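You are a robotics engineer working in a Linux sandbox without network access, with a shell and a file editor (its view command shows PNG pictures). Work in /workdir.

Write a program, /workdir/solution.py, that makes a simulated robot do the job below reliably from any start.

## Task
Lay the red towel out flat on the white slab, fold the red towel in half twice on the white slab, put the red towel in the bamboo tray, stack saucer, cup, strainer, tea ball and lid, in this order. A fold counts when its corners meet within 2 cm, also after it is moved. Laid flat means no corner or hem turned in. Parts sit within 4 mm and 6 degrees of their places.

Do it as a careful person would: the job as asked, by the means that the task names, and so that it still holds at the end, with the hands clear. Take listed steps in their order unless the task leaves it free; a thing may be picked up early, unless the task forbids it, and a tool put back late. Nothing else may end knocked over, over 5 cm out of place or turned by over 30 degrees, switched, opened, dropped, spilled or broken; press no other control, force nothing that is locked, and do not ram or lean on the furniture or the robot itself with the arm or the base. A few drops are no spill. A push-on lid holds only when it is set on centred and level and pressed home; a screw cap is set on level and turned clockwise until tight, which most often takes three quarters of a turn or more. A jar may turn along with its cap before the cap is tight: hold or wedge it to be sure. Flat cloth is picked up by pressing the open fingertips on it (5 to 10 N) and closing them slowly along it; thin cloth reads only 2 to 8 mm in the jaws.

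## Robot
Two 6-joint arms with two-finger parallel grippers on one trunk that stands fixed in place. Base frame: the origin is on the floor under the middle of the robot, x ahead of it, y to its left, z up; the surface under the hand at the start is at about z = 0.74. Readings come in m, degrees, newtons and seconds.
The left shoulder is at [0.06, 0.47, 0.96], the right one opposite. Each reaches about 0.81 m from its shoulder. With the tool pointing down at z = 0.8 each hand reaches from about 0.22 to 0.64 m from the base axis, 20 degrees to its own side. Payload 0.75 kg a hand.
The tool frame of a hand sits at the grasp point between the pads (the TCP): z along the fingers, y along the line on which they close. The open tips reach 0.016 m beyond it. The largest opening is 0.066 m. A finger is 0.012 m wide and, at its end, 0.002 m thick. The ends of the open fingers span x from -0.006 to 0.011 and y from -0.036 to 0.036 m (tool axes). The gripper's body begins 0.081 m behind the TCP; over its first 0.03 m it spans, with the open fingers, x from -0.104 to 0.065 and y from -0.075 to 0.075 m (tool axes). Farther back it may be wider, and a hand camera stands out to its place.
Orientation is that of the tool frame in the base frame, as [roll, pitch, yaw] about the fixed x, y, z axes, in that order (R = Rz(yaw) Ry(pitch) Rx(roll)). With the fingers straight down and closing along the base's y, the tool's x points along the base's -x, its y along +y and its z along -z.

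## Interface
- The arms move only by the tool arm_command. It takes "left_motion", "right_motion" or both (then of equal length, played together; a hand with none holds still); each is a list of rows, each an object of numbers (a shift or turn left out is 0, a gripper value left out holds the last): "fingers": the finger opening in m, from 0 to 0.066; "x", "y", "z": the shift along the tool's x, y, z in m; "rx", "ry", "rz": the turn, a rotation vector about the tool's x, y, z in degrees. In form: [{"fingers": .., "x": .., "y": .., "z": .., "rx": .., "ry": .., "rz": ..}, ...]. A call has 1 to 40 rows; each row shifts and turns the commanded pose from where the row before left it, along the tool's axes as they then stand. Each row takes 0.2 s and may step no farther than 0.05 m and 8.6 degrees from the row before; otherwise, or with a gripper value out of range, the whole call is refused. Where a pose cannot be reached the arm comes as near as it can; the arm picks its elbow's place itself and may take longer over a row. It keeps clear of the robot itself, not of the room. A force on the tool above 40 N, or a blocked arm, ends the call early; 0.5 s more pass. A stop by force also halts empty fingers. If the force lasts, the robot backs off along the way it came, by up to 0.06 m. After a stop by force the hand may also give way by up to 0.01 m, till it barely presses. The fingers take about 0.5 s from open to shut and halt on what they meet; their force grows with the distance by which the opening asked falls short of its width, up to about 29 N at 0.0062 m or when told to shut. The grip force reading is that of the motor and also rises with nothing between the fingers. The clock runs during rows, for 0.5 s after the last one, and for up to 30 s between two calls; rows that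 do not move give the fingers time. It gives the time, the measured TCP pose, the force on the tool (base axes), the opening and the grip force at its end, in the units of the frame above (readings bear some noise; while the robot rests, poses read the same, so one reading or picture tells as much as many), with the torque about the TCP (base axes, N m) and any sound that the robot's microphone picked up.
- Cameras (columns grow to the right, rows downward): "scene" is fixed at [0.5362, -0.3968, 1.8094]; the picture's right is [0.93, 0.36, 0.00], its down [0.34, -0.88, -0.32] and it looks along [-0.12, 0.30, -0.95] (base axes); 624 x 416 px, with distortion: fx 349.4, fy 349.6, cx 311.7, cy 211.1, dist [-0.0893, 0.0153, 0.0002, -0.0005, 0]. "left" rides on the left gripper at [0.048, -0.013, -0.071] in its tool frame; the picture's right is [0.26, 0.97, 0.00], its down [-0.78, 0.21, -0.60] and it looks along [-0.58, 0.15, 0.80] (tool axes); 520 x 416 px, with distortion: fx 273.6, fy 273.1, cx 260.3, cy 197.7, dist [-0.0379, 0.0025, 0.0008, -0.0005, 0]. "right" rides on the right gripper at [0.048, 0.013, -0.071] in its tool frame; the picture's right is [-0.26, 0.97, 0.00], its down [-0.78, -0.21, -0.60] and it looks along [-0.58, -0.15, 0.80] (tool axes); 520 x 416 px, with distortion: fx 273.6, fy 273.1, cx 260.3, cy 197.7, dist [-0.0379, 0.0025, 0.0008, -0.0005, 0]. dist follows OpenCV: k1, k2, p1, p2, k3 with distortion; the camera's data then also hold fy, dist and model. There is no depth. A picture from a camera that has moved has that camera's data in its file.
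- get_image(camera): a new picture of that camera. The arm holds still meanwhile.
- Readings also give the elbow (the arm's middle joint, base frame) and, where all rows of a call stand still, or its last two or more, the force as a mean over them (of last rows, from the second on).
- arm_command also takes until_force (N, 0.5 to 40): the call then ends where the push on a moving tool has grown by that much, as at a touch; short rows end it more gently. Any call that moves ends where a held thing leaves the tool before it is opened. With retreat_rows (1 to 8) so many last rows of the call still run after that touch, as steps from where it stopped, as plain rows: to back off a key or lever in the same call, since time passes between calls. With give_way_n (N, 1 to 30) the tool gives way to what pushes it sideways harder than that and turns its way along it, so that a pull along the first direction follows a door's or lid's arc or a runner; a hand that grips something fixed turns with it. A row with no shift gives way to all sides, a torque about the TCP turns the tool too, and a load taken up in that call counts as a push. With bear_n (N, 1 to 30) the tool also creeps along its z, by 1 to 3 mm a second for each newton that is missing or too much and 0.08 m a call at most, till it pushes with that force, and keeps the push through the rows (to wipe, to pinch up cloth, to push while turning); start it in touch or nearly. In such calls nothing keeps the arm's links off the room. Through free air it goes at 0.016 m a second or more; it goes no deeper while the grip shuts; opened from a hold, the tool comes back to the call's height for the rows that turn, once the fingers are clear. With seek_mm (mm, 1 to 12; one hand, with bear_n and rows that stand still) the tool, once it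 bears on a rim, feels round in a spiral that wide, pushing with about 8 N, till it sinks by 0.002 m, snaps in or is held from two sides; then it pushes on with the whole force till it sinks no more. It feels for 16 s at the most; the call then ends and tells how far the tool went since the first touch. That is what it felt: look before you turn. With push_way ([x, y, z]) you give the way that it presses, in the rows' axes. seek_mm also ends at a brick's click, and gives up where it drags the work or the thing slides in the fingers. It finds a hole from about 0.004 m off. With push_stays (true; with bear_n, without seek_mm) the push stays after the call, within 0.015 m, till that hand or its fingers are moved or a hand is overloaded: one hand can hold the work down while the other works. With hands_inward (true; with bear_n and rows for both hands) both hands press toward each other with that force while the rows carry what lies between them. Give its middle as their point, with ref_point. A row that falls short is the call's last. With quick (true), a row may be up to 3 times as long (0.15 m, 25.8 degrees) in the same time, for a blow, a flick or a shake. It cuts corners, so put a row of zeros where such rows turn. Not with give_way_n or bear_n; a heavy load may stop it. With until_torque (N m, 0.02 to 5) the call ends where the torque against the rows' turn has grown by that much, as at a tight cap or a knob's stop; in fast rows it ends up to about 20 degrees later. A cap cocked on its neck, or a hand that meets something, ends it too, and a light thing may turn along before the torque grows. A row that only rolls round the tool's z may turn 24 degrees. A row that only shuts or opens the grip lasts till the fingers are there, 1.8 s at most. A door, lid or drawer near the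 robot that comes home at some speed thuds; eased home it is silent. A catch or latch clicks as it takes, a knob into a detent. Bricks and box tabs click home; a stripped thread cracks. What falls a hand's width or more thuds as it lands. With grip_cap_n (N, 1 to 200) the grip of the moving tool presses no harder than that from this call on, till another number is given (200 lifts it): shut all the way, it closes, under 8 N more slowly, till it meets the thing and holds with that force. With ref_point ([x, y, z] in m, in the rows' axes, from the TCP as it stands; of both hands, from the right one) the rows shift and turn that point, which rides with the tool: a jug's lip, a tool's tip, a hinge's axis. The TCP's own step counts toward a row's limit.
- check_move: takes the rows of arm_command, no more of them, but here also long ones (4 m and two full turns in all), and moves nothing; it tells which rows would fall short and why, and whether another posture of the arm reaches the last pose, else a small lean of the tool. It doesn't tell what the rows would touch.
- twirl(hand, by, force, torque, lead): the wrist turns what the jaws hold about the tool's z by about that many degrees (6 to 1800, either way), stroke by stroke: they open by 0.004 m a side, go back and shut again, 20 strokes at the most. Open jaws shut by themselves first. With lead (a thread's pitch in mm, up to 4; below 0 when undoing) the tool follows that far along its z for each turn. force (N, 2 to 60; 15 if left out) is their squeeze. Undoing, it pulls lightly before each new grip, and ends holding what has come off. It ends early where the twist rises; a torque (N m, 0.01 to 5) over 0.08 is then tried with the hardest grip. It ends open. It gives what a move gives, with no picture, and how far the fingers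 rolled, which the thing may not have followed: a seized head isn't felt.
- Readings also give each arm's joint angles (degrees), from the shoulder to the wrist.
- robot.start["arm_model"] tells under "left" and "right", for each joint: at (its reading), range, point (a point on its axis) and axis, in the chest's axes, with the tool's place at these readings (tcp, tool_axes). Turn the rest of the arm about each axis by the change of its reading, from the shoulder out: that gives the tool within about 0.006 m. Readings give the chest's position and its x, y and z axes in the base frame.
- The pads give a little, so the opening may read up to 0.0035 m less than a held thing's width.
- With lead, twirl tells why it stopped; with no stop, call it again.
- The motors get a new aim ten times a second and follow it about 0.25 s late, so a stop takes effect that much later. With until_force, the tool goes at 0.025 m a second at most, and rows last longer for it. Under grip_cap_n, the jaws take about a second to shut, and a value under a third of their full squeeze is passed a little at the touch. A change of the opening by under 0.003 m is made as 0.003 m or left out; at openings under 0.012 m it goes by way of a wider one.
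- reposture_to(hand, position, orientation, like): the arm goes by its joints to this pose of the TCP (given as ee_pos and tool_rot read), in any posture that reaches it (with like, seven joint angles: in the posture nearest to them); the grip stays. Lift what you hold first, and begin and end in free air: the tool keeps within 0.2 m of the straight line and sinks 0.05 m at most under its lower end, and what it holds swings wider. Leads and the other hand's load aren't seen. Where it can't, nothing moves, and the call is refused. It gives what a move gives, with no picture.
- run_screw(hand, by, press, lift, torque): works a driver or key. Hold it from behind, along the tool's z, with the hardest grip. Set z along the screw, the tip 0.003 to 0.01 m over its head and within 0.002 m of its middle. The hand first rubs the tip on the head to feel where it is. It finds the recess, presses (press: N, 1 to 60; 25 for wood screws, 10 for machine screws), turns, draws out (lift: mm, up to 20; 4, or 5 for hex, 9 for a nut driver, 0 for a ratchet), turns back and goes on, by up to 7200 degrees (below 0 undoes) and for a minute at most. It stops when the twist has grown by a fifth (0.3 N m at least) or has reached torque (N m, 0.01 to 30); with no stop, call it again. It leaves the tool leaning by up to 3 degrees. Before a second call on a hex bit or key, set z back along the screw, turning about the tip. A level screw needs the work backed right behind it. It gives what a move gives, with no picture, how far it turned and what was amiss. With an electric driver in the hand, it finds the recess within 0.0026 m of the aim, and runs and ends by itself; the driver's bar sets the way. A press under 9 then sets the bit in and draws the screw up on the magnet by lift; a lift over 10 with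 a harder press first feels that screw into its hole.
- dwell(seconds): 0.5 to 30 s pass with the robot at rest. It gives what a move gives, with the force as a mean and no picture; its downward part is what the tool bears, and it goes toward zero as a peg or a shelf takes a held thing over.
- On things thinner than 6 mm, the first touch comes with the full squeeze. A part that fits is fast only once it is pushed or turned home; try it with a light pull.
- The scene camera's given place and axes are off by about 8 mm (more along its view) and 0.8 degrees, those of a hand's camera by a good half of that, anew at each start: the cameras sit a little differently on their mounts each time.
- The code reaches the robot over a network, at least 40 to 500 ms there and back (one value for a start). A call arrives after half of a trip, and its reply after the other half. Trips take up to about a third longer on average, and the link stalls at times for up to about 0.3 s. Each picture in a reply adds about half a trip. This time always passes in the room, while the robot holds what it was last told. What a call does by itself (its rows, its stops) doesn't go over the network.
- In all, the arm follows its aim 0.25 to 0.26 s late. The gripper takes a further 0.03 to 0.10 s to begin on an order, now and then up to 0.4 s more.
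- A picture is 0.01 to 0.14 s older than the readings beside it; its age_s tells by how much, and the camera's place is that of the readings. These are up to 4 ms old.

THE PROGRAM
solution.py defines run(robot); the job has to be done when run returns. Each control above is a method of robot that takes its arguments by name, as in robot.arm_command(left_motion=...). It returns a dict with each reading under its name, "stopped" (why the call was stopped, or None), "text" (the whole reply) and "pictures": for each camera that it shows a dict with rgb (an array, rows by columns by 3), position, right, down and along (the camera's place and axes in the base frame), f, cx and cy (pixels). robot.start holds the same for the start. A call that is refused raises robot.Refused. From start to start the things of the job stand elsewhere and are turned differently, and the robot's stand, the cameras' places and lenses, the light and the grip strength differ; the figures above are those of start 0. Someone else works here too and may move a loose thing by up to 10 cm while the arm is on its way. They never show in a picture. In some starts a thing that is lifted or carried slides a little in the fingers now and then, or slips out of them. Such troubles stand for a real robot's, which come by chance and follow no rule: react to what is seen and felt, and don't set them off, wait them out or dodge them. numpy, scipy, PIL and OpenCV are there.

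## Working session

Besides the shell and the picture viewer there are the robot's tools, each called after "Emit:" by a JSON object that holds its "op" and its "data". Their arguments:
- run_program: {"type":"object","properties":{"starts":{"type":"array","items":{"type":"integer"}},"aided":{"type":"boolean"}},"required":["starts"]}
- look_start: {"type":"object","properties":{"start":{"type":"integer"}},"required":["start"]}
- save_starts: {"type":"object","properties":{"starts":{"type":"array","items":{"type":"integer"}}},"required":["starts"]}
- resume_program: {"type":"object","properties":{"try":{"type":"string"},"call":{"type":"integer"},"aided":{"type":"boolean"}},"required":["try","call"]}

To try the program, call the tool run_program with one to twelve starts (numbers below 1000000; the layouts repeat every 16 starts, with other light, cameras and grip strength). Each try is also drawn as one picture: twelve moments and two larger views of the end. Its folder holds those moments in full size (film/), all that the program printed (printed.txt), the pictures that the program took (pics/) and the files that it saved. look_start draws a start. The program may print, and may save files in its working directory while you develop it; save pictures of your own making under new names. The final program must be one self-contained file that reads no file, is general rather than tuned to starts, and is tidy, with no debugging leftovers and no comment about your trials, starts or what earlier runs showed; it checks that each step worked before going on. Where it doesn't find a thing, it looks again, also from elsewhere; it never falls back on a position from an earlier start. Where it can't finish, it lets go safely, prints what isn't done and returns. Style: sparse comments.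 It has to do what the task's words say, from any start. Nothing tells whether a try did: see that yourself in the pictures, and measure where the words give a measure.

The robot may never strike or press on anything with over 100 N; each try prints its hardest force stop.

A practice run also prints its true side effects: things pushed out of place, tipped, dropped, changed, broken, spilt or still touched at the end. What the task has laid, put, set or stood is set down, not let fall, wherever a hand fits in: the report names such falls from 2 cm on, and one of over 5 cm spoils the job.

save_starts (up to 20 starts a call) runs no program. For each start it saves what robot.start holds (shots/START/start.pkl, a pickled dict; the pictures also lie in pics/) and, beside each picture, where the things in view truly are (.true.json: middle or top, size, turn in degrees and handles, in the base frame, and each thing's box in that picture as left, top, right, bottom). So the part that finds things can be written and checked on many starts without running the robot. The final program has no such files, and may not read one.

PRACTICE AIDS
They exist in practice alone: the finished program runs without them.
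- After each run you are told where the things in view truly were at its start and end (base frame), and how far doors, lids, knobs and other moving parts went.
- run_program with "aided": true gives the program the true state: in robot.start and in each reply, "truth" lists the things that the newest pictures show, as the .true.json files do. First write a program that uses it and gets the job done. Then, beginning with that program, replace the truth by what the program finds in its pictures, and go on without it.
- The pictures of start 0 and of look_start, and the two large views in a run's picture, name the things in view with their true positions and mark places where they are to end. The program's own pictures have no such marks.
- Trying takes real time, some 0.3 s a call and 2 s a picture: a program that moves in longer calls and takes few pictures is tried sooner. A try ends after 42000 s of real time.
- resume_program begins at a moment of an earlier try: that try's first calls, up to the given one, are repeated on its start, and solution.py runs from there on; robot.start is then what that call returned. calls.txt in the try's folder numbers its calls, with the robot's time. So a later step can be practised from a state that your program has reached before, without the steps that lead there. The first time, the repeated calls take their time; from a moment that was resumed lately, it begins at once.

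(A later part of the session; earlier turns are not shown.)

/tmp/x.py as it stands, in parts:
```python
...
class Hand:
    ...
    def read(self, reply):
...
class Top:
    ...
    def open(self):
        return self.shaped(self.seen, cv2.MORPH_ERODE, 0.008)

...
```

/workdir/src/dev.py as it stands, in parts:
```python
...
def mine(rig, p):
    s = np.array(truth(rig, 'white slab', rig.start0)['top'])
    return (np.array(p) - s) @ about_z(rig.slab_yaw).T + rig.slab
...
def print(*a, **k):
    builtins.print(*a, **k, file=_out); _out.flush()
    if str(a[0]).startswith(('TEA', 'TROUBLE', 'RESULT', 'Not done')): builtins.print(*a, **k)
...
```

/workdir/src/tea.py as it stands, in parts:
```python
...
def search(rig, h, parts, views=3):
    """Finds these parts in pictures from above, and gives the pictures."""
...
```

```bash
cd /workdir && ls && wc -l src/*.py && cat src/fold.py
```

```text
__pycache__
after.py
an1.py
an2.py
an3.py
an4.py
an5.py
an6.py
an7.py
an8.py
bl.py
bl2.py
bl3.py
both.py
callat.py
cat2.py
chain.py
colours.pkl
corners.pkl
corners.py
crop.py
cz.py
d1.py
d2.py
d3.py
dog.txt
dry.py
ears.py
ed.py
f1.py
f2.sh
final.py
first.py
first2.py
firsts.py
fz.py
g.py
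hg.py
hp.py
hq.py
hs.py
hs2.py
hv.py
hz.py
ir.py
k1.py
k2.py
lay.py
lib.py
mine.txt
mk.sh
mont.py
moved.py
mt.py
off.py
old
p10.py
p11.py
p12.py
p13.py
p14.py
p2.py
p3.py
p3.sh
p4.py
p5.py
p6.py
p7.py
p8.py
p9.py
packets.pkl
peaks.pkl
pick.py
pics
pin.py
pv.py
q1.py
q10.py
q11.py
q12.py
q13.py
q14.py
q15.py
q16.py
q17.py
q18.py
q19.py
q2.py
q3.py
q4.py
q5.py
q6.py
q7.py
q8.py
q9.py
raw.py
rq.py
runs
sc.py
sh.py
shots
solution.py
src
start0
stowed.pkl
sum.py
sum.sh
surveys.pkl
sw.py
t1.py
t10.py
t11.py
t12.py
t13.py
t14.py
t15.py
t16.py
t17.py
t2.py
t3.py
t4.py
t5.py
t6.py
t7.py
t8.py
t9.py
tl.py
tu.py
tv.py
u1.py
u2.py
u3.py
u4.py
u5.py
u6.py
ul.py
v
variant.txt
w1.py
w10.py
w2.py
w3.py
w4.py
w5.py
w6.py
w7.py
w8.py
w9.py
wid.py
z.py
zh.py
zs.py
zz.py
   307 src/base.py
   132 src/calib.py
   124 src/cam.py
   164 src/cloth.py
   173 src/dev.py
    28 src/e1.py
    28 src/e10.py
    29 src/e11.py
    33 src/e12.py
    15 src/e13.py
    29 src/e14.py
    27 src/e15.py
    30 src/e16.py
    32 src/e17.py
    23 src/e18.py
    20 src/e19.py
    53 src/e2.py
    17 src/e20.py
    15 src/e21.py
    38 src/e22.py
    29 src/e23.py
    23 src/e24.py
    11 src/e25.py
    31 src/e26.py
    21 src/e27.py
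    13 src/e28.py
    16 src/e29.py
    17 src/e3.py
    23 src/e30.py
    23 src/e31.py
    16 src/e32.py
    36 src/e33.py
    14 src/e34.py
     4 src/e35.py
    26 src/e36.py
    18 src/e4.py
     7 src/e40.py
    10 src/e41.py
    24 src/e42.py
    17 src/e43.py
    37 src/e44.py
    15 src/e45.py
     7 src/e46.py
    26 src/e47.py
    38 src/e48.py
     7 src/e49.py
    44 src/e5.py
    21 src/e50.py
    28 src/e51.py
    31 src/e52.py
    34 src/e53.py
     8 src/e54.py
    25 src/e55.py
    46 src/e56.py
    13 src/e57.py
    23 src/e58.py
     9 src/e59.py
    53 src/e6.py
     9 src/e60.py
    18 src/e61.py
    20 src/e62.py
    10 src/e63.py
     9 src/e64.py
    14 src/e65.py
    13 src/e66.py
    33 src/e67.py
    28 src/e68.py
    32 src/e69.py
    22 src/e7.py
    20 src/e70.py
    35 src/e8.py
     8 src/e9.py
   403 src/flat.py
   125 src/fold.py
   173 src/fold_old.py
    61 src/main.py
   224 src/parts.py
   153 src/ridge.py
   373 src/tea.py
   311 src/tea_roll.py
   165 src/towel.py
    74 src/tray.py
    73 src/x.py
  4567 total


# ---------------------------------------------------------------- folding

ASLANT = -50.0      # heading of the strip for the second fold
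TOWARD = -95.0      # heading in which the packet is drawn into the tray


def folded(rig, top, size, yaw, lengthwise, crosswise):
    """The towel as it lies, if all along its sides its excess over this size keeps within these bounds."""
    sheet = Sheet(top, size, yaw)
    print('CHECK', (sheet.excess * 1000).round().astype(int).tolist()); t = layers(rig, 'FOLD', sheet.middle, sheet.yaw, False) #D
    for excess, (least, most) in zip(sheet.excess, (lengthwise, crosswise)):
        if max(least - excess.min(), excess.max() - most) > rig.leeway:
            raise Slip
    return sheet


def first_fold(rig, corners):
    """Pinches the towel up at the middles of its short edges and lays it down toward the robot. Gives the strip."""
    ridge = across(rig, corners[:2].mean(0), corners[2:].mean(0))
    layers(rig, 'flat', ridge.middle, ridge.yaw) #D
    ridge.take()
    ridge.hang(0.125, 30)
    ridge.lay([0.355, ridge.middle[1]], 180.0, 0.12, (45, 30, 25, ROLL))
    ridge.release()
    return folded(rig, stand_back(rig, 0.005), STRIP, 0.0, (-0.012, 0.0105), (-0.001, 0.014))


def take_middle(rig, strip):
    """Turns the strip till both hands can pinch it up across its middle. Where they miss a layer, it is drawn smooth again."""
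    centre = at([min(near_hem(rig) + 0.168, 0.456), -0.095], rig.table)
    for ahead, over in ((0.0005, 0), (0.002, 0), (0, 0.003), (0.002, -0.003)):
        for _ in range(3):
            if abs(strip.yaw - ASLANT) > 4 or dist(strip.middle, centre) > 0.017:
                strip = turn_strip(rig, strip, centre, ASLANT)
        layers(rig, 'spun', strip.middle + ahead * direction(strip.yaw - 90), strip.yaw - 90, False); print('   excess', (strip.excess * 1000).round().astype(int).tolist()) #D
        places = {rig.left: over + 0.015 - SHORT / 4, rig.right: over + SHORT / 4 - 0.024}
        ridge = Ridge(rig, strip.middle + ahead * direction(strip.yaw - 90), strip.yaw - 90, places, 32)
        if ridge.pinch_both(0.005):
            return ridge
        ridge.spread(0.045, 0.005)
        strip = Sheet(stand_back(rig, 0.004), STRIP, ASLANT)
    raise Slip


def second_fold(rig, strip):
    """Lifts the strip by its middle and lays it down with the fold left standing."""
    ridge = take_middle(rig, strip)
    ridge.tighten(0.003)
    ridge.tools = {h: tool(90 * h.side, 36) for h in rig.hands}
    ridge.lead([(0, 0.035, 0)])
    ridge.show('raised', [rig.right]) #D
    ridge.hang(0.178, 28)
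    ridge.middle, ridge.yaw = at([0.35, np.clip(rig.border - 0.2, -0.03, -0.01)], rig.table), -172.0
    ridge.lead([(-0.15, 0.225, 0), (-0.02, 0.225, -35)], 0.02)      # bent to and fro, the layers hang close together
    ridge.lay(ridge.middle, ridge.yaw, 0.188, (50, 31, 18, 4), 0.011)
    ridge.show('laid', []) #D
    ridge.wheel((0.12, 0.064), -112.0, 0.014)
    ridge.show('steered', []) #D
    ridge.leave_standing()
    ridge.show('freed', [rig.right]) #D
    folded(rig, stand_back(rig, 0.005), PACKET, ridge.yaw, (-0.01, 0.0115), (-0.009, 0.0108))
    return ridge


def take_fold(rig, ridge):
    """Takes the packet by its raised fold with one hand."""
    ridge = Ridge(rig, ridge.middle - 0.006 * direction(ridge.yaw), ridge.yaw, {rig.right: 0.0})
    path = [astride(0.8 * gap, 0.004, gap) for gap in np.linspace(0.048, 0.012, 6)]
    for _ in range(3):
        ridge.move([astride(0.046, height, 0.048) for height in (0.07, 0.015)])
        rig.settle([rig.right], 0.002)
        ridge.move([astride(0.046, 0.004, 0.048)], step=0.005, free=False)
        ridge.show('before') #D
        ridge.move(path, step=0.006, free=False)
        ridge.move([astride(0.002, 0.006, 0)] * 2, free=False)
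        ridge.show('shut'); print('   grip', rig.right.grip) #D
        if holds(rig.right):
            break
        ridge.middle = ridge.middle - 0.006 * direction(ridge.yaw)
    squeeze(rig, [rig.right])
    return ridge


def even_out(rig, ridge):
    """Laying shifts the layers against each other. Lifted in level jaws till only their ends rest, they slide back."""
    ridge = take_fold(rig, ridge)
    ridge.lead([(0, 0.025, 48), (0, 0.04, 60), (-0.008, 0.06, 72), (-0.022, 0.08, 84), (-0.048, 0.11, 90), (-0.076, 0.14, 92), (-0.094, 0.159, 92)], rest=2, free=False)
    ridge.show('lifted', []) #D
    ridge.middle = ridge.middle + 0.012 * direction(ridge.yaw)
    ridge.lead([(-0.055, 0.11, 90), (-0.025, 0.08, 84), (-0.005, 0.04, 60), (0.005, 0.014, ROLL), (0, 0.014, 0)], free=False)
    ridge.leave_standing()
    ridge.show('evened', []) #D
    pat(rig, folded(rig, stand_back(rig, 0.005), PACKET, ridge.yaw, (-0.013, 0.0145), (-0.011, 0.0138)))
    return ridge


def pat(rig, packet):
    """Strokes out over the pile of corners and presses it down."""
    h, inward = rig.right, inward_at(packet.corners, 1)
    spot = at(packet.corners[1] + 0.02 * inward, rig.table + 0.004)
    R = h.ease(spot, tool(h.bearing(spot) + wrap(heading(inward) + 90 - h.bearing(spot), 180)))
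    start = spot + 0.022 * inward
    rig.go({h: [(start + height * UP, R, 0.02) for height in (0.08, 0.03)]})
    rig.go({h: [(start + 0.006 * UP,), (spot + 0.003 * UP,), (spot,)]}, step=0.006, free=False)
    rig.go({h: (spot,)}, rest=2, press=5)
    layers(rig, 'pressed', packet.corners[1], packet.yaw); rig.look(h, 'pressed') #D
    rig.go({h: (spot + 0.06 * UP, R)}, step=0.012)
    layers(rig, 'patted', packet.corners[1], packet.yaw); rig.look(h, 'patted') #D


def stow(rig, ridge):
    """Draws the packet into the tray over the near rim."""
    centre, yaw = find_tray(rig)
    ridge = take_fold(rig, ridge)
    ridge.steer(centre - 0.2 * direction(yaw), yaw, (0.02, 0.035, 0.05, 0.05), ROLL)
    ridge.show('entry') #D
    ridge.middle = centre
    ridge.lead([(-0.04, 0.05, ROLL), (0.02, 0.04, ROLL), (0.08, 0.014, ROLL)])
    ridge.show('down') #D
    ridge.middle = centre + 0.08 * direction(yaw) + 0.008 * UP
    ridge.release()
    rig.go({rig.right: (*carry(rig.right, centre + [0.033, 0.045, 0.25], -15, yaw), OPEN)}, rest=1)
    return folded(rig, with_towel(Top(rig.look(rig.right), centre + 0.012 * UP, 0.2, 0.001)), PACKET, yaw, (-0.014, 0.0105), (-0.007, 0.0105))
```

```bash
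cd /workdir && ls runs | tail -14 && cat src/main.py && cat mt.py && cat ul.py
```

```text
202_start217
202_start220
203_start140
203_start141
203_start142
203_start143
203_start144
203_start145
203_start146
203_start147
203_start149
203_start150
203_start151
203_start159


# ---------------------------------------------------------------- the job

PATIENCE = 2700     # seconds after which the towel is not begun anew


def put_towel_away(rig):
    """Lays the towel flat, folds and stows it, and starts over whenever a step has not come out well."""
    was_flat = False
    for attempt in range(20):
        if rig.last['clock'] > PATIENCE:
            break
        folded_before, was_flat, rig.leeway = was_flat, False, 0.0002 * attempt
        try:
            slide_tray(rig, aside(rig), 0.025)
            corners = flatten(rig, folded_before or attempt % 3 == 2)
            t = truth(rig, reply=rig.seen); print('FLAT', t and t['lies_open'], t and t['top_z'], rig.last['clock']) #D
            was_flat = True
            return stow(rig, even_out(rig, second_fold(rig, first_fold(rig, corners))))
        except MISHAPS:
            failed(rig) #D
            put_down(rig)
    raise Trouble('it did not come out neatly folded')


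def return_tray(rig):
    if rig.tray_home:
        slide_tray(rig, rig.tray_home, 0.012)
        layers(rig, 'RESULT', *rig.tray_home, False) #D
    park(rig, [rig.right])


def let_go_safely(rig):
    try:
        if rig.left.load:
            set_down(rig, rig.left, rig.left.load[0].home)
        put_down(rig)
    except MISHAPS:
        rig.left.load = None
        rig.fingers(rig.hands, OPEN)


def run(robot):
    rig = Rig(robot)
    rig = RIG #D
    steps = [(survey, 4, 'finding the slab, and with it the whole job'), (put_towel_away, 1, 'folding the towel into the tray'),
             (return_tray, 3, 'putting the tray back'), (stack, 3, 'stacking the tea things'), (park, 1, 'clearing the hands')]
    for step, tries, what in steps:
        for _ in range(tries):
            try:
                step(rig)
                break
            except MISHAPS as trouble:
                failed(rig) #D
                reason = str(trouble) or 'something slipped'
                let_go_safely(rig)
        else:
            print(f'Not done: {what} ({reason}).')
            if step is survey:
                return
import sys,glob,cv2,numpy as np,re
# mt.py run cam|all lo hi [width] [cols] [crop x0,y0,x1,y1]
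d=glob.glob('runs/'+sys.argv[1].replace('s','_start'))[0]; cam=sys.argv[2]; lo,hi=int(sys.argv[3]),int(sys.argv[4])
W=int(sys.argv[5]) if len(sys.argv)>5 else 320; C=int(sys.argv[6]) if len(sys.argv)>6 else 5
crop=eval(sys.argv[7]) if len(sys.argv)>7 else None
fs=sorted(((int(re.search(r'/(\d+)_\w+\.png',f)[1]),f) for f in glob.glob(d+'/pics/*.png')))
ims=[]
for n,f in fs:
    if lo<=n<=hi and (cam=='all' or cam in f.split('/')[-1]):
        im=cv2.imread(f)
        if crop: im=im[crop[1]:crop[3],crop[0]:crop[2]]
        im=cv2.resize(im,(W,int(W*im.shape[0]/im.shape[1]) if cam!='all' else int(W*.8)),interpolation=cv2.INTER_AREA if W<im.shape[1] else cv2.INTER_CUBIC); cv2.putText(im,str(n),(2,12),0,0.45,(255,0,0),1); ims.append(im)
while len(ims)%C: ims.append(0*ims[0])
cv2.imwrite('v/m.png',np.vstack([np.hstack(ims[i:i+C]) for i in range(0,len(ims),C)])); print(len(ims))
import pickle,json,glob,re,sys,types,os
exec('\n'.join(l for n in 'base cam calib cloth towel ridge flat tray fold parts tea'.split() for l in open(f'/workdir/src/{n}.py').read().split('\n') if not l.rstrip().endswith('#D')))
np.set_printoptions(precision=4, suppress=True, linewidth=200)
class Run:
    def __init__(s,run,cal=True):
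        s.d='runs/'+run.replace('s','_start'); s.start=pickle.load(open('shots/%s/start.pkl'%run.split('s')[1],'rb'))
        s.files={int(re.search(r'/(\d+)_\w+\.png',f)[1]):f for f in glob.glob(s.d+'/pics/*.png') if '/000_' not in f}
        s.rig=rig=Rig(types.SimpleNamespace(start=s.start)); s.mount={}
        for h in rig.hands:
            v=View(s.start['pictures'][h.name]); _,_,tcp,R=h.links(h.q); s.mount[h]=(R.T@(v.p-tcp),R.T@v.R)
        if cal:
            ns=sorted(s.files)[:13]; scene=s.view(ns[0]); shots=[(v,v.hand.q) for n in ns[1:] for v in [s.view(n)]]
            calibrate(rig,scene,shots); rig.border=rig.slab[1]+0.24
    def view(s,n,gap=OPEN):
        f=s.files[n]; pic=dict(json.load(open(f[:-3]+'json')),rgb=cv2.imread(f)[...,::-1].copy())
        h={'left':s.rig.left,'right':s.rig.right,'scene':None}[f[:-4].split('_')[-1]]; v=View(pic,h)
        if h:
            R=v.R@s.mount[h][1].T; tcp=v.p-R@s.mount[h][0]; sh,h.shift=h.shift,np.zeros(3)
            h.q=h.inverse(tcp+R@TIP,R,np.array([0,0,1,0,1.,0])); h.shift=sh; h.gap=gap
        return s.rig.place(v)
    def top(s,n,z=0.001):
        s.rig.look=lambda *a:s.view(n); return overview(s.rig,z)
def show(tops,W=380,C=5):
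    ims=[]
    for t,lab in tops:
        im=np.clip(t.rgb*230,0,255).astype(np.uint8)[...,::-1].copy(); p=np.argwhere(t.cloth); c=(p.min(0)+p.max(0))//2; r=int(np.ptp(p,axis=0).max()/2+10)
        k=W/(2*r); M=np.array([[k,0,-(c[1]-r)*k],[0,k,-(c[0]-r)*k]]); im=cv2.warpAffine(im,M,(W,W),flags=cv2.INTER_CUBIC)
        for l in t.outlines(): cv2.polylines(im,[((t.pixels(l)*k+M[:,2])*16).astype(np.int32)],True,(255,0,0),1,cv2.LINE_AA,4)
        cv2.putText(im,lab,(2,12),0,0.45,(0,0,0),1); ims.append(im)
    while len(ims)%C: ims.append(0*ims[0])
    cv2.imwrite('v/m.png',np.vstack([np.hstack(ims[i:i+C]) for i in range(0,len(ims),C)]))
```

```bash
cd /workdir && cat src/ridge.py && grep -n "def turn_strip" -A32 src/*.py | grep -v "^src/e\|fold_old" | cut -d- -f3- | head -60; grep -n "def holds" -A12 src/towel.py src/base.py src/cloth.py
```

```text
# ---------------------------------------------------------------- lifting the towel by a line

ROLL = 36.0
PRESS = 4.5


class Ridge:
    """A line of the towel across the heading yaw, which each hand pinches up at its place to the left of the middle."""

    def __init__(self, rig, middle, yaw, places, lean=0.0):
        self.rig, self.middle, self.yaw, self.places = rig, at(middle, rig.table), yaw, places
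        self.tools = {}
        for h, left in places.items():
            inward = -np.copysign(90, left - 0.001)
            tilt = h.tilt_for(self.middle + left * direction(yaw + 90), yaw + inward, lean)
            self.tools[h] = tool(inward, 20 if tilt is None else tilt)

    def poses(self, ahead, height, roll=0.0):
        """The jaws stand across the line, and the fingers point back by roll."""
        poses = {}
        for h, left in self.places.items():
            p = self.middle + ahead * direction(self.yaw) + left * direction(self.yaw + 90) + height * UP
            poses[h] = p, h.ease(p, about_z(np.radians(self.yaw)) @ about_y(np.radians(roll)) @ self.tools[h], 2)
        return poses

    def move(self, path, **options):
        """Along a path of (way ahead, height, roll, gap). Cloth that shifts in the jaws may stop a call."""
        for _ in range(4):
            if self.rig.go({h: [(*self.poses(*point[:3])[h], point[3]) for point in path] for h in self.places}, **options):
                break
            path = path[min(np.argmin([abs(point[3] - h.gap) for point in path]) for h in self.places):]

    def lead(self, path, step=0.014, **options):
        draw(self.rig, [self.poses(*point) for point in path], step=step, **options)

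    def land(self, gap, floor):
        self.move([(0, height, 0, gap) for height in (0.07, 0.025)])
        self.move([(0, floor + 0.01, 0, gap)], step=0.006)
        self.rig.settle(list(self.places), 0.0015, height=0.005)
        self.move([(0, floor, 0, gap)], step=0.005, free=False)
        for h in self.places: print('   down', h.name, ((h.tip - h.goal[0]) @ about_z(np.radians(self.yaw)) * 1000).round(1), 'tilt %.0f' % np.degrees(np.arccos(-h.pose[1][2, 2]))) #D

    def shut(self, floor, press=2.0):
        self.move([(0, floor, 0, 0)] * 2, press=press, grip_cap_n=200)
        print('   shut', [(h.gap, h.grip) for h in self.places]) #D
        squeeze(self.rig, list(self.places))
        self.show('pinched', []); print('   grip', [h.grip for h in self.places]) #D

    def pinch(self, gap, floor, press=PRESS):
        """Gathers the cloth that lies in this gap."""
        self.land(gap, floor)
        self.move([(0, floor, 0, w) for w in (gap, *np.arange(gap, 0.016, -0.0053), 0.014)], press=press)
        self.shut(floor, min(press, 2))

    def pinch_both(self, floor):
        """Pinches up two layers. The jaws close slowly while the cloth slides sideways, so the table can't hold the lower one back."""
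        self.land(0.045, floor)
        self.rig.look(self.rig.right, 'seg') #D
        goals, start, aside = {h: [] for h in self.places}, self.middle, direction(self.yaw - 90)
        for row, way in enumerate(np.r_[0, np.linspace(0, 0.052, 13)]):
            self.middle = start + way * aside
            for h, pose in self.poses(0, floor).items():
                goals[h].append((*pose, 0.045 if row < 3 else 0.014))
        self.rig.go(goals, press=8, slant=0.2 * aside, grip_cap_n=7)
        print('   drifted', [(h.gap, h.force[2], ((h.tip - self.poses(0, floor)[h][0]) @ about_z(np.radians(self.yaw)) * 1000).round(1)) for h in self.places]) #D
        self.move([(0, floor, 0, 0.014)] * 2, press=PRESS)
        self.shut(floor)
        self.rig.look(self.rig.right, 'seg') #D
        return all(least < h.gap < 0.006 for h, least in zip(self.places, (0.0025, 0.00345)))

    def spread(self, gap, floor, press=PRESS):
        """Undoes a pinch."""
        self.move([(0, floor, 0, w) for w in np.linspace(0.014, gap, 7)], press=press)
        self.move([(0, height, 0, gap) for height in (0.025, 0.07)], step=0.012)

    def take(self, floor=0.001):
        """Pinches up a single layer and draws it taut."""
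        for _ in range(3):
            self.pinch(0.047, floor)
            if all(0.0007 < h.gap < 0.0052 for h in self.places):
                return self.tighten(0.006)
            self.spread(0.047, floor)
        raise Slip

    def peel(self, floor):
        """Pinches up the top layer of folded cloth: under a light touch the lower ones stay. True if that worked."""
        for _ in range(3):
            self.pinch(0.047, floor, 1.0)
            gaps = [h.gap for h in self.places]
            if 0.0007 < min(gaps) and max(gaps) < 0.0028:
                return True
            self.spread(0.047, floor, 2.0)
            floor += 0.0015 * (max(gaps) >= 0.0028) - 0.0025 * (min(gaps) <= 0.0007)
            self.tighten(-0.012 * (max(gaps) >= 0.0028))
        return False

    def tighten(self, by):
        self.places = {h: left - by * h.side for h, left in self.places.items()}

    def hang(self, length, roll=0.0):
        """Lifts the ridge backward, which drags the front half clear of the table without curling it."""
        self.lead([(-back * length, up * length, back * roll) for back, up in ((0.06, 0.2), (0.27, 0.5), (0.54, 0.75), (0.77, 0.9), (0.85, 1.15))])

    def lay(self, end, yaw, length, rolls, low=0.006):
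        """Lays the hanging cloth down, so fast at first that it streams behind and lands with its hems trailing."""
        self.middle, self.yaw = at(end, self.rig.table), yaw
        back, height = -0.125 - 0.9 * length, 0.012 + 1.12 * length
        swing = [(back + 0.12, height - 0.058, rolls[1]), (back + 0.215, 0.84 * length - 0.063, rolls[2])]
        self.lead([(back, height + rise, rolls[0]) for rise in (0.01, 0)], 0.02, rest=3)
        self.show('hang', []); t = self.rig.last['clock'] #D
        self.lead(swing, 0.15, turn=25, quick=True)
        print('   flung %.1f' % (self.rig.last['clock'] - t)); self.show('touch', []) #D
        self.lead(np.linspace(swing[1], [0, low, rolls[3]], 4)[1:], 0.016)

    def steer(self, end, yaw, heights, roll):
        """Draws the ridge along the table to end, turning it to this heading on the way."""
        path = []
        for self.middle, self.yaw, height in zip(*(np.linspace(a, b, len(heights) + 1)[1:] for a, b in ((self.middle, end), (self.yaw, yaw))), heights):
            path.append(self.poses(0, height, roll))
        draw(self.rig, path, step=0.012, turn=4, free=False)

    def wheel(self, pivot, yaw, height):
        """Draws the ridge round a point (behind it, to its left) to this heading."""
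        arm, path = np.array([pivot[0], -pivot[1], 0]), []
        centre = self.middle - about_z(np.radians(self.yaw)) @ arm
        for self.yaw in np.linspace(self.yaw, yaw, 6)[1:]:
            self.middle = centre + about_z(np.radians(self.yaw)) @ arm
            path.append(self.poses(0, height))
        draw(self.rig, path, step=0.012, turn=4, free=False)

    def release(self):
        self.move([astride(out, 0.006 + rise, gap) for gap, out, rise in
                   ((0.012, 0, 0), (0.03, 0, 0), (0.03, 0.018, 0.002), (0.03, 0.036, 0.01), (0.03, 0.042, 0.06))], step=0.01, free=False)

    def leave_standing(self):
        self.move([(gap / 2, 0.014, 0, gap) for gap in (0.012, 0.03, 0.05)] + [(0.025, 0.08, 0, 0.05)], step=0.012, free=False)

    def show(self, tag, hands=True): #D
        layers(self.rig, tag, self.middle, self.yaw) #D
        for h in (self.places if hands is True else hands): self.rig.look(h, tag) #D


def across(rig, left, right):
    """The ridge between these points of the short edges."""
    middle, yaw, width = edge_between(left, right)
    return Ridge(rig, middle, yaw + 180, {h: (0.027 - width / 2) * h.side for h in rig.hands})


def astride(ahead, height, gap):
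    """The rolled jaws with their lower fingertip there."""
    return ahead - np.cos(np.radians(ROLL)) * gap / 2, height + np.sin(np.radians(ROLL)) * gap / 2, ROLL, gap
src/towel.py:161:def turn_strip(rig, strip, centre, yaw):
    """Slides the towel that is folded once there, and draws it smooth on the way. Gives it as it lies then."""
    out = 0.13 - np.clip(strip.waist[1] + 0.006, 0, 0.04) / 2
    slide(rig, (strip.middle, strip.yaw), (centre, yaw), {h: (0, out * h.side) for h in rig.hands}, 0.135 / out - 1)
    return Sheet(stand_back(rig, 0.004), STRIP, yaw)
src/towel.py:8:def holds(h):
src/towel.py-9-    return 0.0007 < h.gap < 0.016
src/towel.py-10-
src/towel.py-11-
src/towel.py-12-def other(rig, h):
src/towel.py-13-    return rig.right if h is rig.left else rig.left
src/towel.py-14-
src/towel.py-15-
src/towel.py-16-def nearer_hand(rig, p):
src/towel.py-17-    return min(rig.hands, key=lambda h: dist(h.shoulder, p))
src/towel.py-18-
src/towel.py-19-
src/towel.py-20-def nearest_x(rig):
```

```bash
cd /workdir && grep -n "spun" -A9 runs/203_start159/mine.txt | cut -c1-260 | head -90; sed -n 1,173p src/dev.py | grep -n "def layers" -A28
```

```text
60:spun t=367 pairs 396 395 cross 4 3 all 396 [[199, 66, 1], [-197, 71, 3], [-197, 70, 6], [198, 64, 4]]
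61-   excess [[0, 0, -1, -2, 0, 1, 8], [10, 10, 10, 10, 10, 15, 13]]
62-   down left [1.5 4.5 6. ] tilt 33
63-   down right [-1.4 -0.2  4.4] tilt 32
64-   drifted [(0.0143, np.float64(8.1), array([-1.1, -3.4, -1.5])), (0.0133, np.float64(8.6), array([ 2.9, -2.1,  0.6]))]
65-   shut [(0.0025, 32.8), (0.0043, 9.2)]
66-pinched t=388 pairs 353 351 cross 4 3 all 353 [[182, 64, 1], [-171, 81, 3], [-171, 80, 6], [180, 62, 4]] hands [-1, -53, 6] [2, 44, 8] 0.0025 0.0037
67-   grip [33.0, 32.8]
68-  [take_middle #65 t=398] [[322, -233, 1], [615, 13, 3], [614, 15, 6], [321, -230, 4]] open 0.5 top 0.754
69-   sheet 0.993 yaw -50 [103.  99. 132.  93.] [ 4. 16.  8. 14.] [ 5. 16. 11.  5.] [2. 5.] 134
--
72:spun t=415 pairs 393 393 cross 4 4 all 394 [[194, 70, 1], [-200, 69, 3], [-200, 67, 6], [193, 68, 4]]
73-   excess [[1, 1, 0, -1, 1, 0, 11], [9, 10, 10, 10, 10, 12, 11]]
74-   down left [ 3.7 -0.7 -0.1] tilt 32
75-   down right [-1.  -0.5  5.1] tilt 32
76-   drifted [(0.0136, np.float64(9.9), array([ 1.8, -6.9, -1.9])), (0.0139, np.float64(7.6), array([ 4.4, -3.4,  0.5]))]
77-   shut [(0.0025, 14.0), (0.0031, 33.1)]
78-pinched t=432 pairs 351 351 cross 5 4 all 352 [[174, 68, 1], [-176, 55, 3], [-175, 54, 6], [176, 64, 4]] hands [1, -54, 7] [2, 45, 9] 0.0025 0.0031
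79-   grip [14.0, 33.1]
80-  [take_middle #70 t=442] [[329, -216, 1], [598, 21, 3], [596, 23, 6], [326, -213, 4]] open 0.47 top 0.762
81-   sheet 0.928 yaw -48 [ 89. 102. 136. 101.] [ 3. 45.  6. 38.] [ 5. 10. 14.  4.] [ 2. 29.] 136
--
84:spun t=459 pairs 390 393 cross 6 4 all 393 [[196, 66, 1], [-194, 74, 3], [-194, 72, 6], [198, 61, 4]]
85-   excess [[1, 1, -2, -3, 0, 0, 11], [7, 8, 8, 6, 5, 7, 7]]
86-   down left [ 0.7 -1.2 -0.4] tilt 32
87-   down right [-2.5  2.7  6.2] tilt 32
88-   drifted [(0.0133, np.float64(8.8), array([-1.6, -5.3, -1.6])), (0.0133, np.float64(8.0), array([0.9, 3.3, 0.7]))]
89-   shut [(0.0031, 3.3), (0.0037, 3.8)]
90-pinched t=478 pairs 347 330 cross 5 21 all 348 [[175, 78, 1], [-172, 76, 3], [-153, 86, 6], [176, 74, 4]] hands [0, -52, 6] [-2, 50, 11] 0.0022 0.0028
91-   grip [31.6, 32.4]
92-  [take_middle #75 t=488] [[339, -226, 1], [605, 26, 3], [598, 6, 5], [335, -224, 4]] open 0.49 top 0.757
93-   sheet 0.975 yaw -48 [115.  99. 133.  96.] [12. 24.  6. 24.] [ 3. 17. 10. 12.] [-0. 16.] 139
--
96:spun t=506 pairs 390 374 cross 6 21 all 392 [[189, 77, 1], [-201, 70, 3], [-182, 79, 6], [192, 72, 4]]
97-   excess [[2, 3, 0, -1, 0, 1, 10], [7, 10, 9, 12, 11, 16, 12]]
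98-   down left [0.1 4.4 7.6] tilt 33
99-   down right [-2.1 -0.5  1.5] tilt 32
100-   drifted [(0.0127, np.float64(5.3), array([-3.1, -3.2, -1.7])), (0.0143, np.float64(12.6), array([-1.6,  4. ,  0.6]))]
101-   shut [(0.0022, 32.7), (0.0022, 33.4)]
102-pinched t=524 pairs 347 330 cross 5 23 all 349 [[165, 88, 1], [-181, 69, 3], [-163, 82, 5], [167, 84, 4]] hands [-3, -55, 6] [-2, 44, 8] 0.0022 0.0022
103-   grip [32.7, 33.4]
104-  [take_middle #80 t=535] [[350, -229, 1], [604, 11, 3], [597, -10, 5], [347, -227, 4]] open 0.47 top 0.76
105-   sheet 0.942 yaw -48 [118. 103. 129. 100.] [15. 31. -1. 44.] [ 4. 18. 11. 14.] [ 0. 28.] 138
--
177:spun t=803 pairs 393 396 cross 8 5 all 396 [[198, 65, 9], [-195, 66, 5], [-199, 66, 2], [198, 65, 1]]
178-   excess [[3, 4, 4, 3, 4, 4, 12], [12, 12, 9, 10, 9, 12, 12]]
179-   down left [-1.9  0.4  5.1] tilt 32
180-   down right [-5.8  1.6  8.7] tilt 32
181-   drifted [(0.013, np.float64(6.1), array([-3.3, -7.7, -1.3])), (0.013, np.float64(8.0), array([ 2.7, -1.8,  0.8]))]
182-   shut [(0.0028, 33.1), (0.0034, 32.8)]
183-pinched t=820 pairs 352 356 cross 8 4 all 356 [[181, 64, 9], [-171, 77, 5], [-174, 78, 2], [182, 64, 1]] hands [-3, -53, 9] [-1, 44, 10] 0.0028 0.0034
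184-   grip [33.1, 32.8]
185-  [take_middle #123 t=830] [[317, -232, 9], [612, 8, 5], [615, 9, 2], [317, -232, 1]] open 0.51 top 0.753
186-   sheet 1.032 yaw -51 [110.  99. 135. 104.] [ 1. 15. 10.  9.] [ 4. 16. 12.  6.] [-4.  2.] 140
--
189:spun t=847 pairs 391 396 cross 8 5 all 396 [[194, 68, 9], [-197, 68, 5], [-201, 68, 2], [195, 68, 1]]
190-   excess [[4, 4, 5, 4, 4, 5, 12], [8, 9, 8, 10, 11, 16, 15]]
191-   down left [-0.6 -2.4 -0.8] tilt 31
192-   down right [-0.8 -0.3  1.5] tilt 32
193-   drifted [(0.0133, np.float64(8.5), array([-2.2, -6.2, -1.6])), (0.0136, np.float64(12.0), array([ 1.8, -0.6,  0.6]))]
194-   shut [(0.0028, 33.0), (0.004, 4.0)]
195-pinched t=865 pairs 355 359 cross 8 4 all 359 [[179, 67, 9], [-176, 76, 5], [-179, 77, 2], [180, 67, 1]] hands [-4, -56, 5] [1, 47, 8] 0.0028 0.0034
196-   grip [33.3, 32.7]
197-  [take_middle #128 t=875] [[307, -229, 8], [614, 2, 5], [617, 4, 2], [306, -229, 1]] open 0.5 top 0.75
198-   sheet 1.025 yaw -53 [111. 100. 150. 108.] [ 1. 25. 11.  9.] [ 5. 20. 16.  4.] [-4.  2.] 140
--
201:spun t=892 pairs 387 391 cross 8 4 all 391 [[194, 70, 9], [-193, 69, 5], [-196, 70, 2], [195, 71, 1]]
202-   excess [[2, 4, 5, 3, 4, 4, 12], [5, 6, 7, 9, 9, 13, 14]]
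203-   down left [-0.7  2.1  4.3] tilt 32
204-   down right [-0.5 -0.6  3.1] tilt 32
205-   drifted [(0.0143, np.float64(5.7), array([-1.2, -4.7, -1.5])), (0.0139, np.float64(12.7), array([ 4.6, -2.9,  0.6]))]
206-   shut [(0.0053, 7.5), (0.0043, 3.6)]
207-pinched t=911 pairs 351 355 cross 8 4 all 355 [[181, 69, 9], [-170, 78, 5], [-173, 79, 2], [182, 69, 1]] hands [-1, -49, 8] [4, 46, 8] 0.004 0.0034
208-   grip [22.8, 32.5]
209-  [take_middle #133 t=926] [[312, -227, 8], [610, 4, 5], [613, 5, 2], [312, -227, 1]] open 0.5 top 0.753
210-   sheet 1.018 yaw -52 [110. 100. 151.  99.] [ 1. 22. 10. 17.] [ 5. 19. 18.  8.] [-3.  4.] 141
--
213:spun t=944 pairs 388 391 cross 7 4 all 391 [[193, 70, 8], [-195, 70, 5], [-198, 71, 2], [193, 70, 1]]
214-   excess [[3, 4, 5, 2, 4, 4, 13], [7, 8, 9, 9, 10, 14, 14]]
215-   down left [ 1.5 -0.3  0.1] tilt 32
216-   down right [-0.1 -1.   1.9] tilt 32
217-   drifted [(0.0133, np.float64(7.9), array([-0.8, -4.7, -1.7])), (0.0133, np.float64(10.0), array([ 3.7, -1. ,  0.6]))]
218-   shut [(0.0031, 33.3), (0.0043, 4.8)]
219-pinched t=962 pairs 351 353 cross 7 4 all 354 [[181, 64, 8], [-170, 79, 5], [-173, 80, 2], [180, 65, 1]] hands [-2, -58, 5] [2, 41, 9] 0.0031 0.0034
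220-   grip [33.3, 32.7]
221-  [take_middle #138 t=972] [[305, -230, 7], [609, 3, 5], [612, 4, 2], [305, -229, 1]] open 0.51 top 0.752
222-   sheet 1.021 yaw -52 [108. 100. 159.  99.] [ 1. 26. 10. 10.] [ 5. 20. 19.  3.] [-4.  2.] 141
--
289:spun t=1225 pairs 394 393 cross 5 6 all 395 [[196, 66, 1], [-198, 68, 1], [-198, 63, 4], [195, 69, 5]]
290-   excess [[0, 0, 0, 0, 0, 0, 7], [10, 11, 10, 11, 10, 12, 14]]
127:def layers(rig, tag, origin, yaw, fresh=True):
128-    if not rig.robot.start.get('truth') and not rig.seen.get('truth'): return
129-    if fresh: rig.look(None, tag)
130-    t = truth(rig, reply=rig.seen)
131-    if not t: return print('  ', tag, 'hidden')
132-    c = mine(rig, t['own_corners']); A = np.array([direction(yaw), direction(yaw + 90), UP]).T
133-    f = lambda p: ((p - at(origin, rig.table)) @ A * 1000).round().astype(int).tolist()
134-    d = lambda a, b: round(np.linalg.norm(c[a] - c[b]) * 1000)
135-    print(tag, 't=%.0f' % rig.last['clock'], 'pairs', d(0, 1), d(2, 3), 'cross', d(0, 3), d(1, 2), 'all', max(d(a, b) for a in range(4) for b in range(4)), f(c), *(['hands', f(rig.left.tip), f(rig.right.tip), rig.left.gap, rig.right.gap] if fresh else []))
136-    return max(v for v in (d(0, 1), d(2, 3), d(0, 3), d(1, 2), 1) if v < 300)
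137-def close_look(rig, tag, middle, yaw, width):
138-    spots = {h: at(middle + 0.015 * direction(yaw) + h.side * max(width / 2, 0.1) * direction(yaw + 90), rig.table + 0.09) for h in rig.hands}
139-    rig.go({h: (h.goal[0], h.ease(h.goal[0], tool(yaw)), OPEN) for h in rig.hands}, turn=7)
140-    rig.go({h: (p, h.ease(p, tool(yaw)), OPEN) for h, p in spots.items()}, rest=1)
141-    for h in rig.hands: rig.look(h, tag)
142-def pile(rig, tag, yaw, fresh=True):
143-    if not rig.robot.start.get('truth') and not rig.seen.get('truth'): return
144-    if fresh: rig.look(None, tag)
145-    t = truth(rig, reply=rig.seen)
146-    if t:
147-        c = mine(rig, t['own_corners']); layers(rig, tag, c.mean(0), yaw, False); print('      at', (c.mean(0)[:2] * 1000).round(), 'top', t['top_z'], 'gap', rig.right.gap)
148-def lowest(rig, h):
149-    t = truth(rig, reply=rig.seen)
150-    return t and 'T %.3f' % (h.tip[2] - mine(rig, t['own_corners'])[:, 2].min())
151-def sides(rig, sheet):
152-    if dist(*sheet.corners[[0, 3]]) < 0.3: return
153-    ps = {h: (sheet.corners[k], tool(-90 * h.side + 20 * h.side, 35)) for h, k in zip(rig.hands, (0, 3))}
154-    rig.go({h: (p - 0.06 * R[:, 2] + 0.02 * UP, h.ease(p, R), OPEN) for h, (p, R) in ps.items() if h is rig.right})
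155-    rig.look(rig.right, 'side')
```

```bash
cd /workdir && cat > tm.py <<'E'
import glob,re,collections,ast,numpy as np
rows=[]
for f in sorted(glob.glob('runs/*/mine.txt')):
    r=int(f.split('/')[1][:3])
    if r<150: continue
    L=open(f).read().split('\n')
    for i,l in enumerate(L):
        if l.startswith('spun t=') and any('drifted' in x for x in L[i:i+6]):
            p=[x for x in L[i:i+9] if x.startswith('pinched t=')]
            if not p: continue
            p=p[0]
            c0=np.array(ast.literal_eval(re.search(r'\[\[.*?\]\]',l)[0])); c1=np.array(ast.literal_eval(re.search(r'\[\[.*?\]\]',p)[0]))
            g=[float(x) for x in p.split()[-2:]]
            a=[int(x) for x in re.search(r'pairs (\d+) (\d+) cross (\d+) (\d+)',l).groups()]; b=[int(x) for x in re.search(r'pairs (\d+) (\d+) cross (\d+) (\d+)',p).groups()]
            nxt=L[i+8] if i+8<len(L) else ''
            acc=nxt.startswith('raised')
            out=''
            if acc:
                for x in L[i+8:i+40]:
                    if x.startswith('FOLD'): out=re.search(r'pairs.*all \d+',x)[0]; break
            rows.append((f.split('/')[1],g,(a[0]-b[0],a[1]-b[1]),a[2:],b[2:],acc,out))
seen=set(); R=[]
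for r in rows:
    k=(r[0].split('_')[1],)+tuple(map(str,r[1:5]))
    if k not in seen: seen.add(k); R.append(r)
print(len(R))
T=collections.defaultdict(list)
for r in R: T[tuple(r[1])].append(r)
for k in sorted(T):
    print(k,' '.join('%+d%s'%(r[2][0]-r[2][1],('>'+r[6].split()[-1] if r[6] else '>') if r[5] else '') for r in T[k]))
E
python3 tm.py
```

```text
239
(0.0, 0.0022) +5 -4
(0.0, 0.0024) +8 +4
(0.0, 0.0025) +3
(0.0013, 0.0036) +2
(0.0013, 0.004) +0
(0.0014, 0.0037) +2
(0.0015, 0.0022) +0
(0.0015, 0.0033) +0
(0.0015, 0.0035) +2 +0
(0.0017, 0.0032) -3 -1
(0.0017, 0.0036) -1
(0.0018, 0.0022) +5 +0
(0.0018, 0.0026) +1
(0.0018, 0.0027) +2
(0.0018, 0.0029) -1
(0.0018, 0.003) -1 +4
(0.0018, 0.0032) -2 -2
(0.0018, 0.0033) +1
(0.0018, 0.0034) -2 +0
(0.0018, 0.0035) +1
(0.0018, 0.0045) -1
(0.0019, 0.0016) +2
(0.0019, 0.002) +0
(0.0019, 0.0022) -1
(0.0019, 0.0024) +2
(0.0019, 0.003) +3 +0
(0.0019, 0.0032) -4
(0.0019, 0.0034) +0
(0.0019, 0.0036) +2
(0.0019, 0.0063) +2
(0.002, 0.0022) +0
(0.002, 0.0023) -2
(0.002, 0.003) +2
(0.002, 0.0034) +0
(0.002, 0.0037) +1
(0.002, 0.004) -1
(0.0021, 0.0031) +2
(0.0022, 0.0022) -1
(0.0022, 0.0028) -20
(0.0022, 0.0032) +0
(0.0022, 0.0033) +1 -3 +0
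(0.0022, 0.004) +0
(0.0023, 0.0043) +0
(0.0024, 0.0024) +7 +1
(0.0024, 0.0025) -4
(0.0024, 0.0028) -1
(0.0024, 0.0031) -3
(0.0024, 0.0032) +0
(0.0024, 0.0034) +1 +2
(0.0024, 0.0042) +0
(0.0025, 0.0021) -1
(0.0025, 0.0031) +0
(0.0025, 0.0037) -1
(0.0026, 0.0022) +0
(0.0026, 0.0026) -1 -5
(0.0026, 0.0031) +0
(0.0026, 0.0036) +0>13
(0.0026, 0.0037) +1
(0.0027, 0.0027) +1
(0.0027, 0.003) +1
(0.0027, 0.0031) +1>48 -2
(0.0027, 0.0032) -2
(0.0027, 0.0038) +1>81
(0.0027, 0.0041) -8
(0.0028, 0.0031) -2
(0.0028, 0.0032) +0 +15 -1
(0.0028, 0.0034) +2 +1 -1
(0.0028, 0.0038) +0
(0.0028, 0.0042) +8
(0.0029, 0.0023) -4
(0.0029, 0.0029) +0
(0.0029, 0.0031) +6 +1
(0.0029, 0.0032) +4 +0
(0.0029, 0.0033) -1
(0.0029, 0.0036) +0 -1 +1>96 +1>29 -1>20
(0.0029, 0.0037) -2
(0.0029, 0.0038) +1
(0.0029, 0.004) -1 +0 +1>33
(0.0029, 0.0041) +0 -3>23
(0.003, 0.0022) -1
(0.003, 0.003) -1 +2
(0.003, 0.0032) +0 -6 -1
(0.003, 0.0033) +0
(0.003, 0.0034) +3
(0.003, 0.0035) +0 +2>151
(0.003, 0.0041) +1
(0.003, 0.0051) +0>41
(0.0031, 0.0031) -1 +0
(0.0031, 0.0034) +6 +4 +0 -1
(0.0031, 0.0036) +0
(0.0031, 0.0039) +0>16
(0.0031, 0.0048) +0>24
(0.0032, 0.0022) -1 +5
(0.0032, 0.0023) +3
(0.0032, 0.0029) -1 +1
(0.0032, 0.0032) +0
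(0.0032, 0.0034) -1
(0.0032, 0.0038) +0>17
(0.0032, 0.004) +1 -1>15
(0.0032, 0.0042) -1>21
(0.0032, 0.0046) +1
(0.0032, 0.0051) +0
(0.0032, 0.0056) -1>22
(0.0032, 0.0058) -1>25
(0.0032, 0.007) -2
(0.0033, 0.0022) +0 +0 +2 +0
(0.0033, 0.0033) +1 +0 +1
(0.0033, 0.0036) -1
(0.0033, 0.0037) +0
(0.0033, 0.0069) -10
(0.0034, 0.0022) +1 +0
(0.0034, 0.0023) +0 +4
(0.0034, 0.0027) +5
(0.0034, 0.0034) +0 -1 +0
(0.0034, 0.0036) -1>26 -1>21
(0.0034, 0.004) +0>17
(0.0034, 0.0041) +0>24
(0.0034, 0.0047) +0
(0.0034, 0.0052) +0
(0.0034, 0.0061) +0
(0.0034, 0.0114) +3
(0.0035, 0.002) +0
(0.0035, 0.0023) -3
(0.0035, 0.0029) +0
(0.0035, 0.0031) +1
(0.0035, 0.0032) +1 +0
(0.0035, 0.0033) +1
(0.0035, 0.0035) +0 +1>22 +0>32
(0.0035, 0.0038) +0
(0.0035, 0.0045) +0>20
(0.0035, 0.0046) +1
(0.0035, 0.0047) +0>28
(0.0035, 0.0062) +0
(0.0035, 0.0073) +0
(0.0036, 0.0034) +0 -1 +0
(0.0036, 0.0036) -2>23 +0>14
(0.0036, 0.0038) -2>20
(0.0036, 0.004) +1
(0.0036, 0.0043) +1
(0.0036, 0.0044) -1
(0.0036, 0.0054) +0>22
(0.0036, 0.0057) -7
(0.0036, 0.007) -1
(0.0037, 0.0024) -2
(0.0037, 0.0025) -1
(0.0037, 0.0033) +0 +1
(0.0037, 0.0034) -1
(0.0037, 0.0035) +0>23
(0.0037, 0.005) -1>21
(0.0037, 0.0067) +0
(0.0038, 0.0024) +14
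(0.0038, 0.0034) +0
(0.0038, 0.0036) -1
(0.0038, 0.0042) -1 -1>22
(0.0038, 0.0045) +0
(0.0038, 0.0054) -2>15
(0.0038, 0.0066) -1
(0.0039, 0.0033) -1
(0.0039, 0.0034) +1 -1
(0.0039, 0.0035) +1>22
(0.0039, 0.0036) +2>18
(0.004, 0.0032) -2
(0.004, 0.0034) +0
(0.004, 0.0036) -2>
(0.004, 0.004) -1
(0.004, 0.0042) +0 +0>16
(0.004, 0.0043) +1>17
(0.0041, 0.0023) +1
(0.0041, 0.0025) +1
(0.0041, 0.0031) +1
(0.0041, 0.0033) +2 +1 -1 +0
(0.0041, 0.0058) -1
(0.0041, 0.0075) -1
(0.0042, 0.0048) -1>15
(0.0044, 0.003) -1
(0.0044, 0.0033) -1
(0.005, 0.0045) -1>21
```

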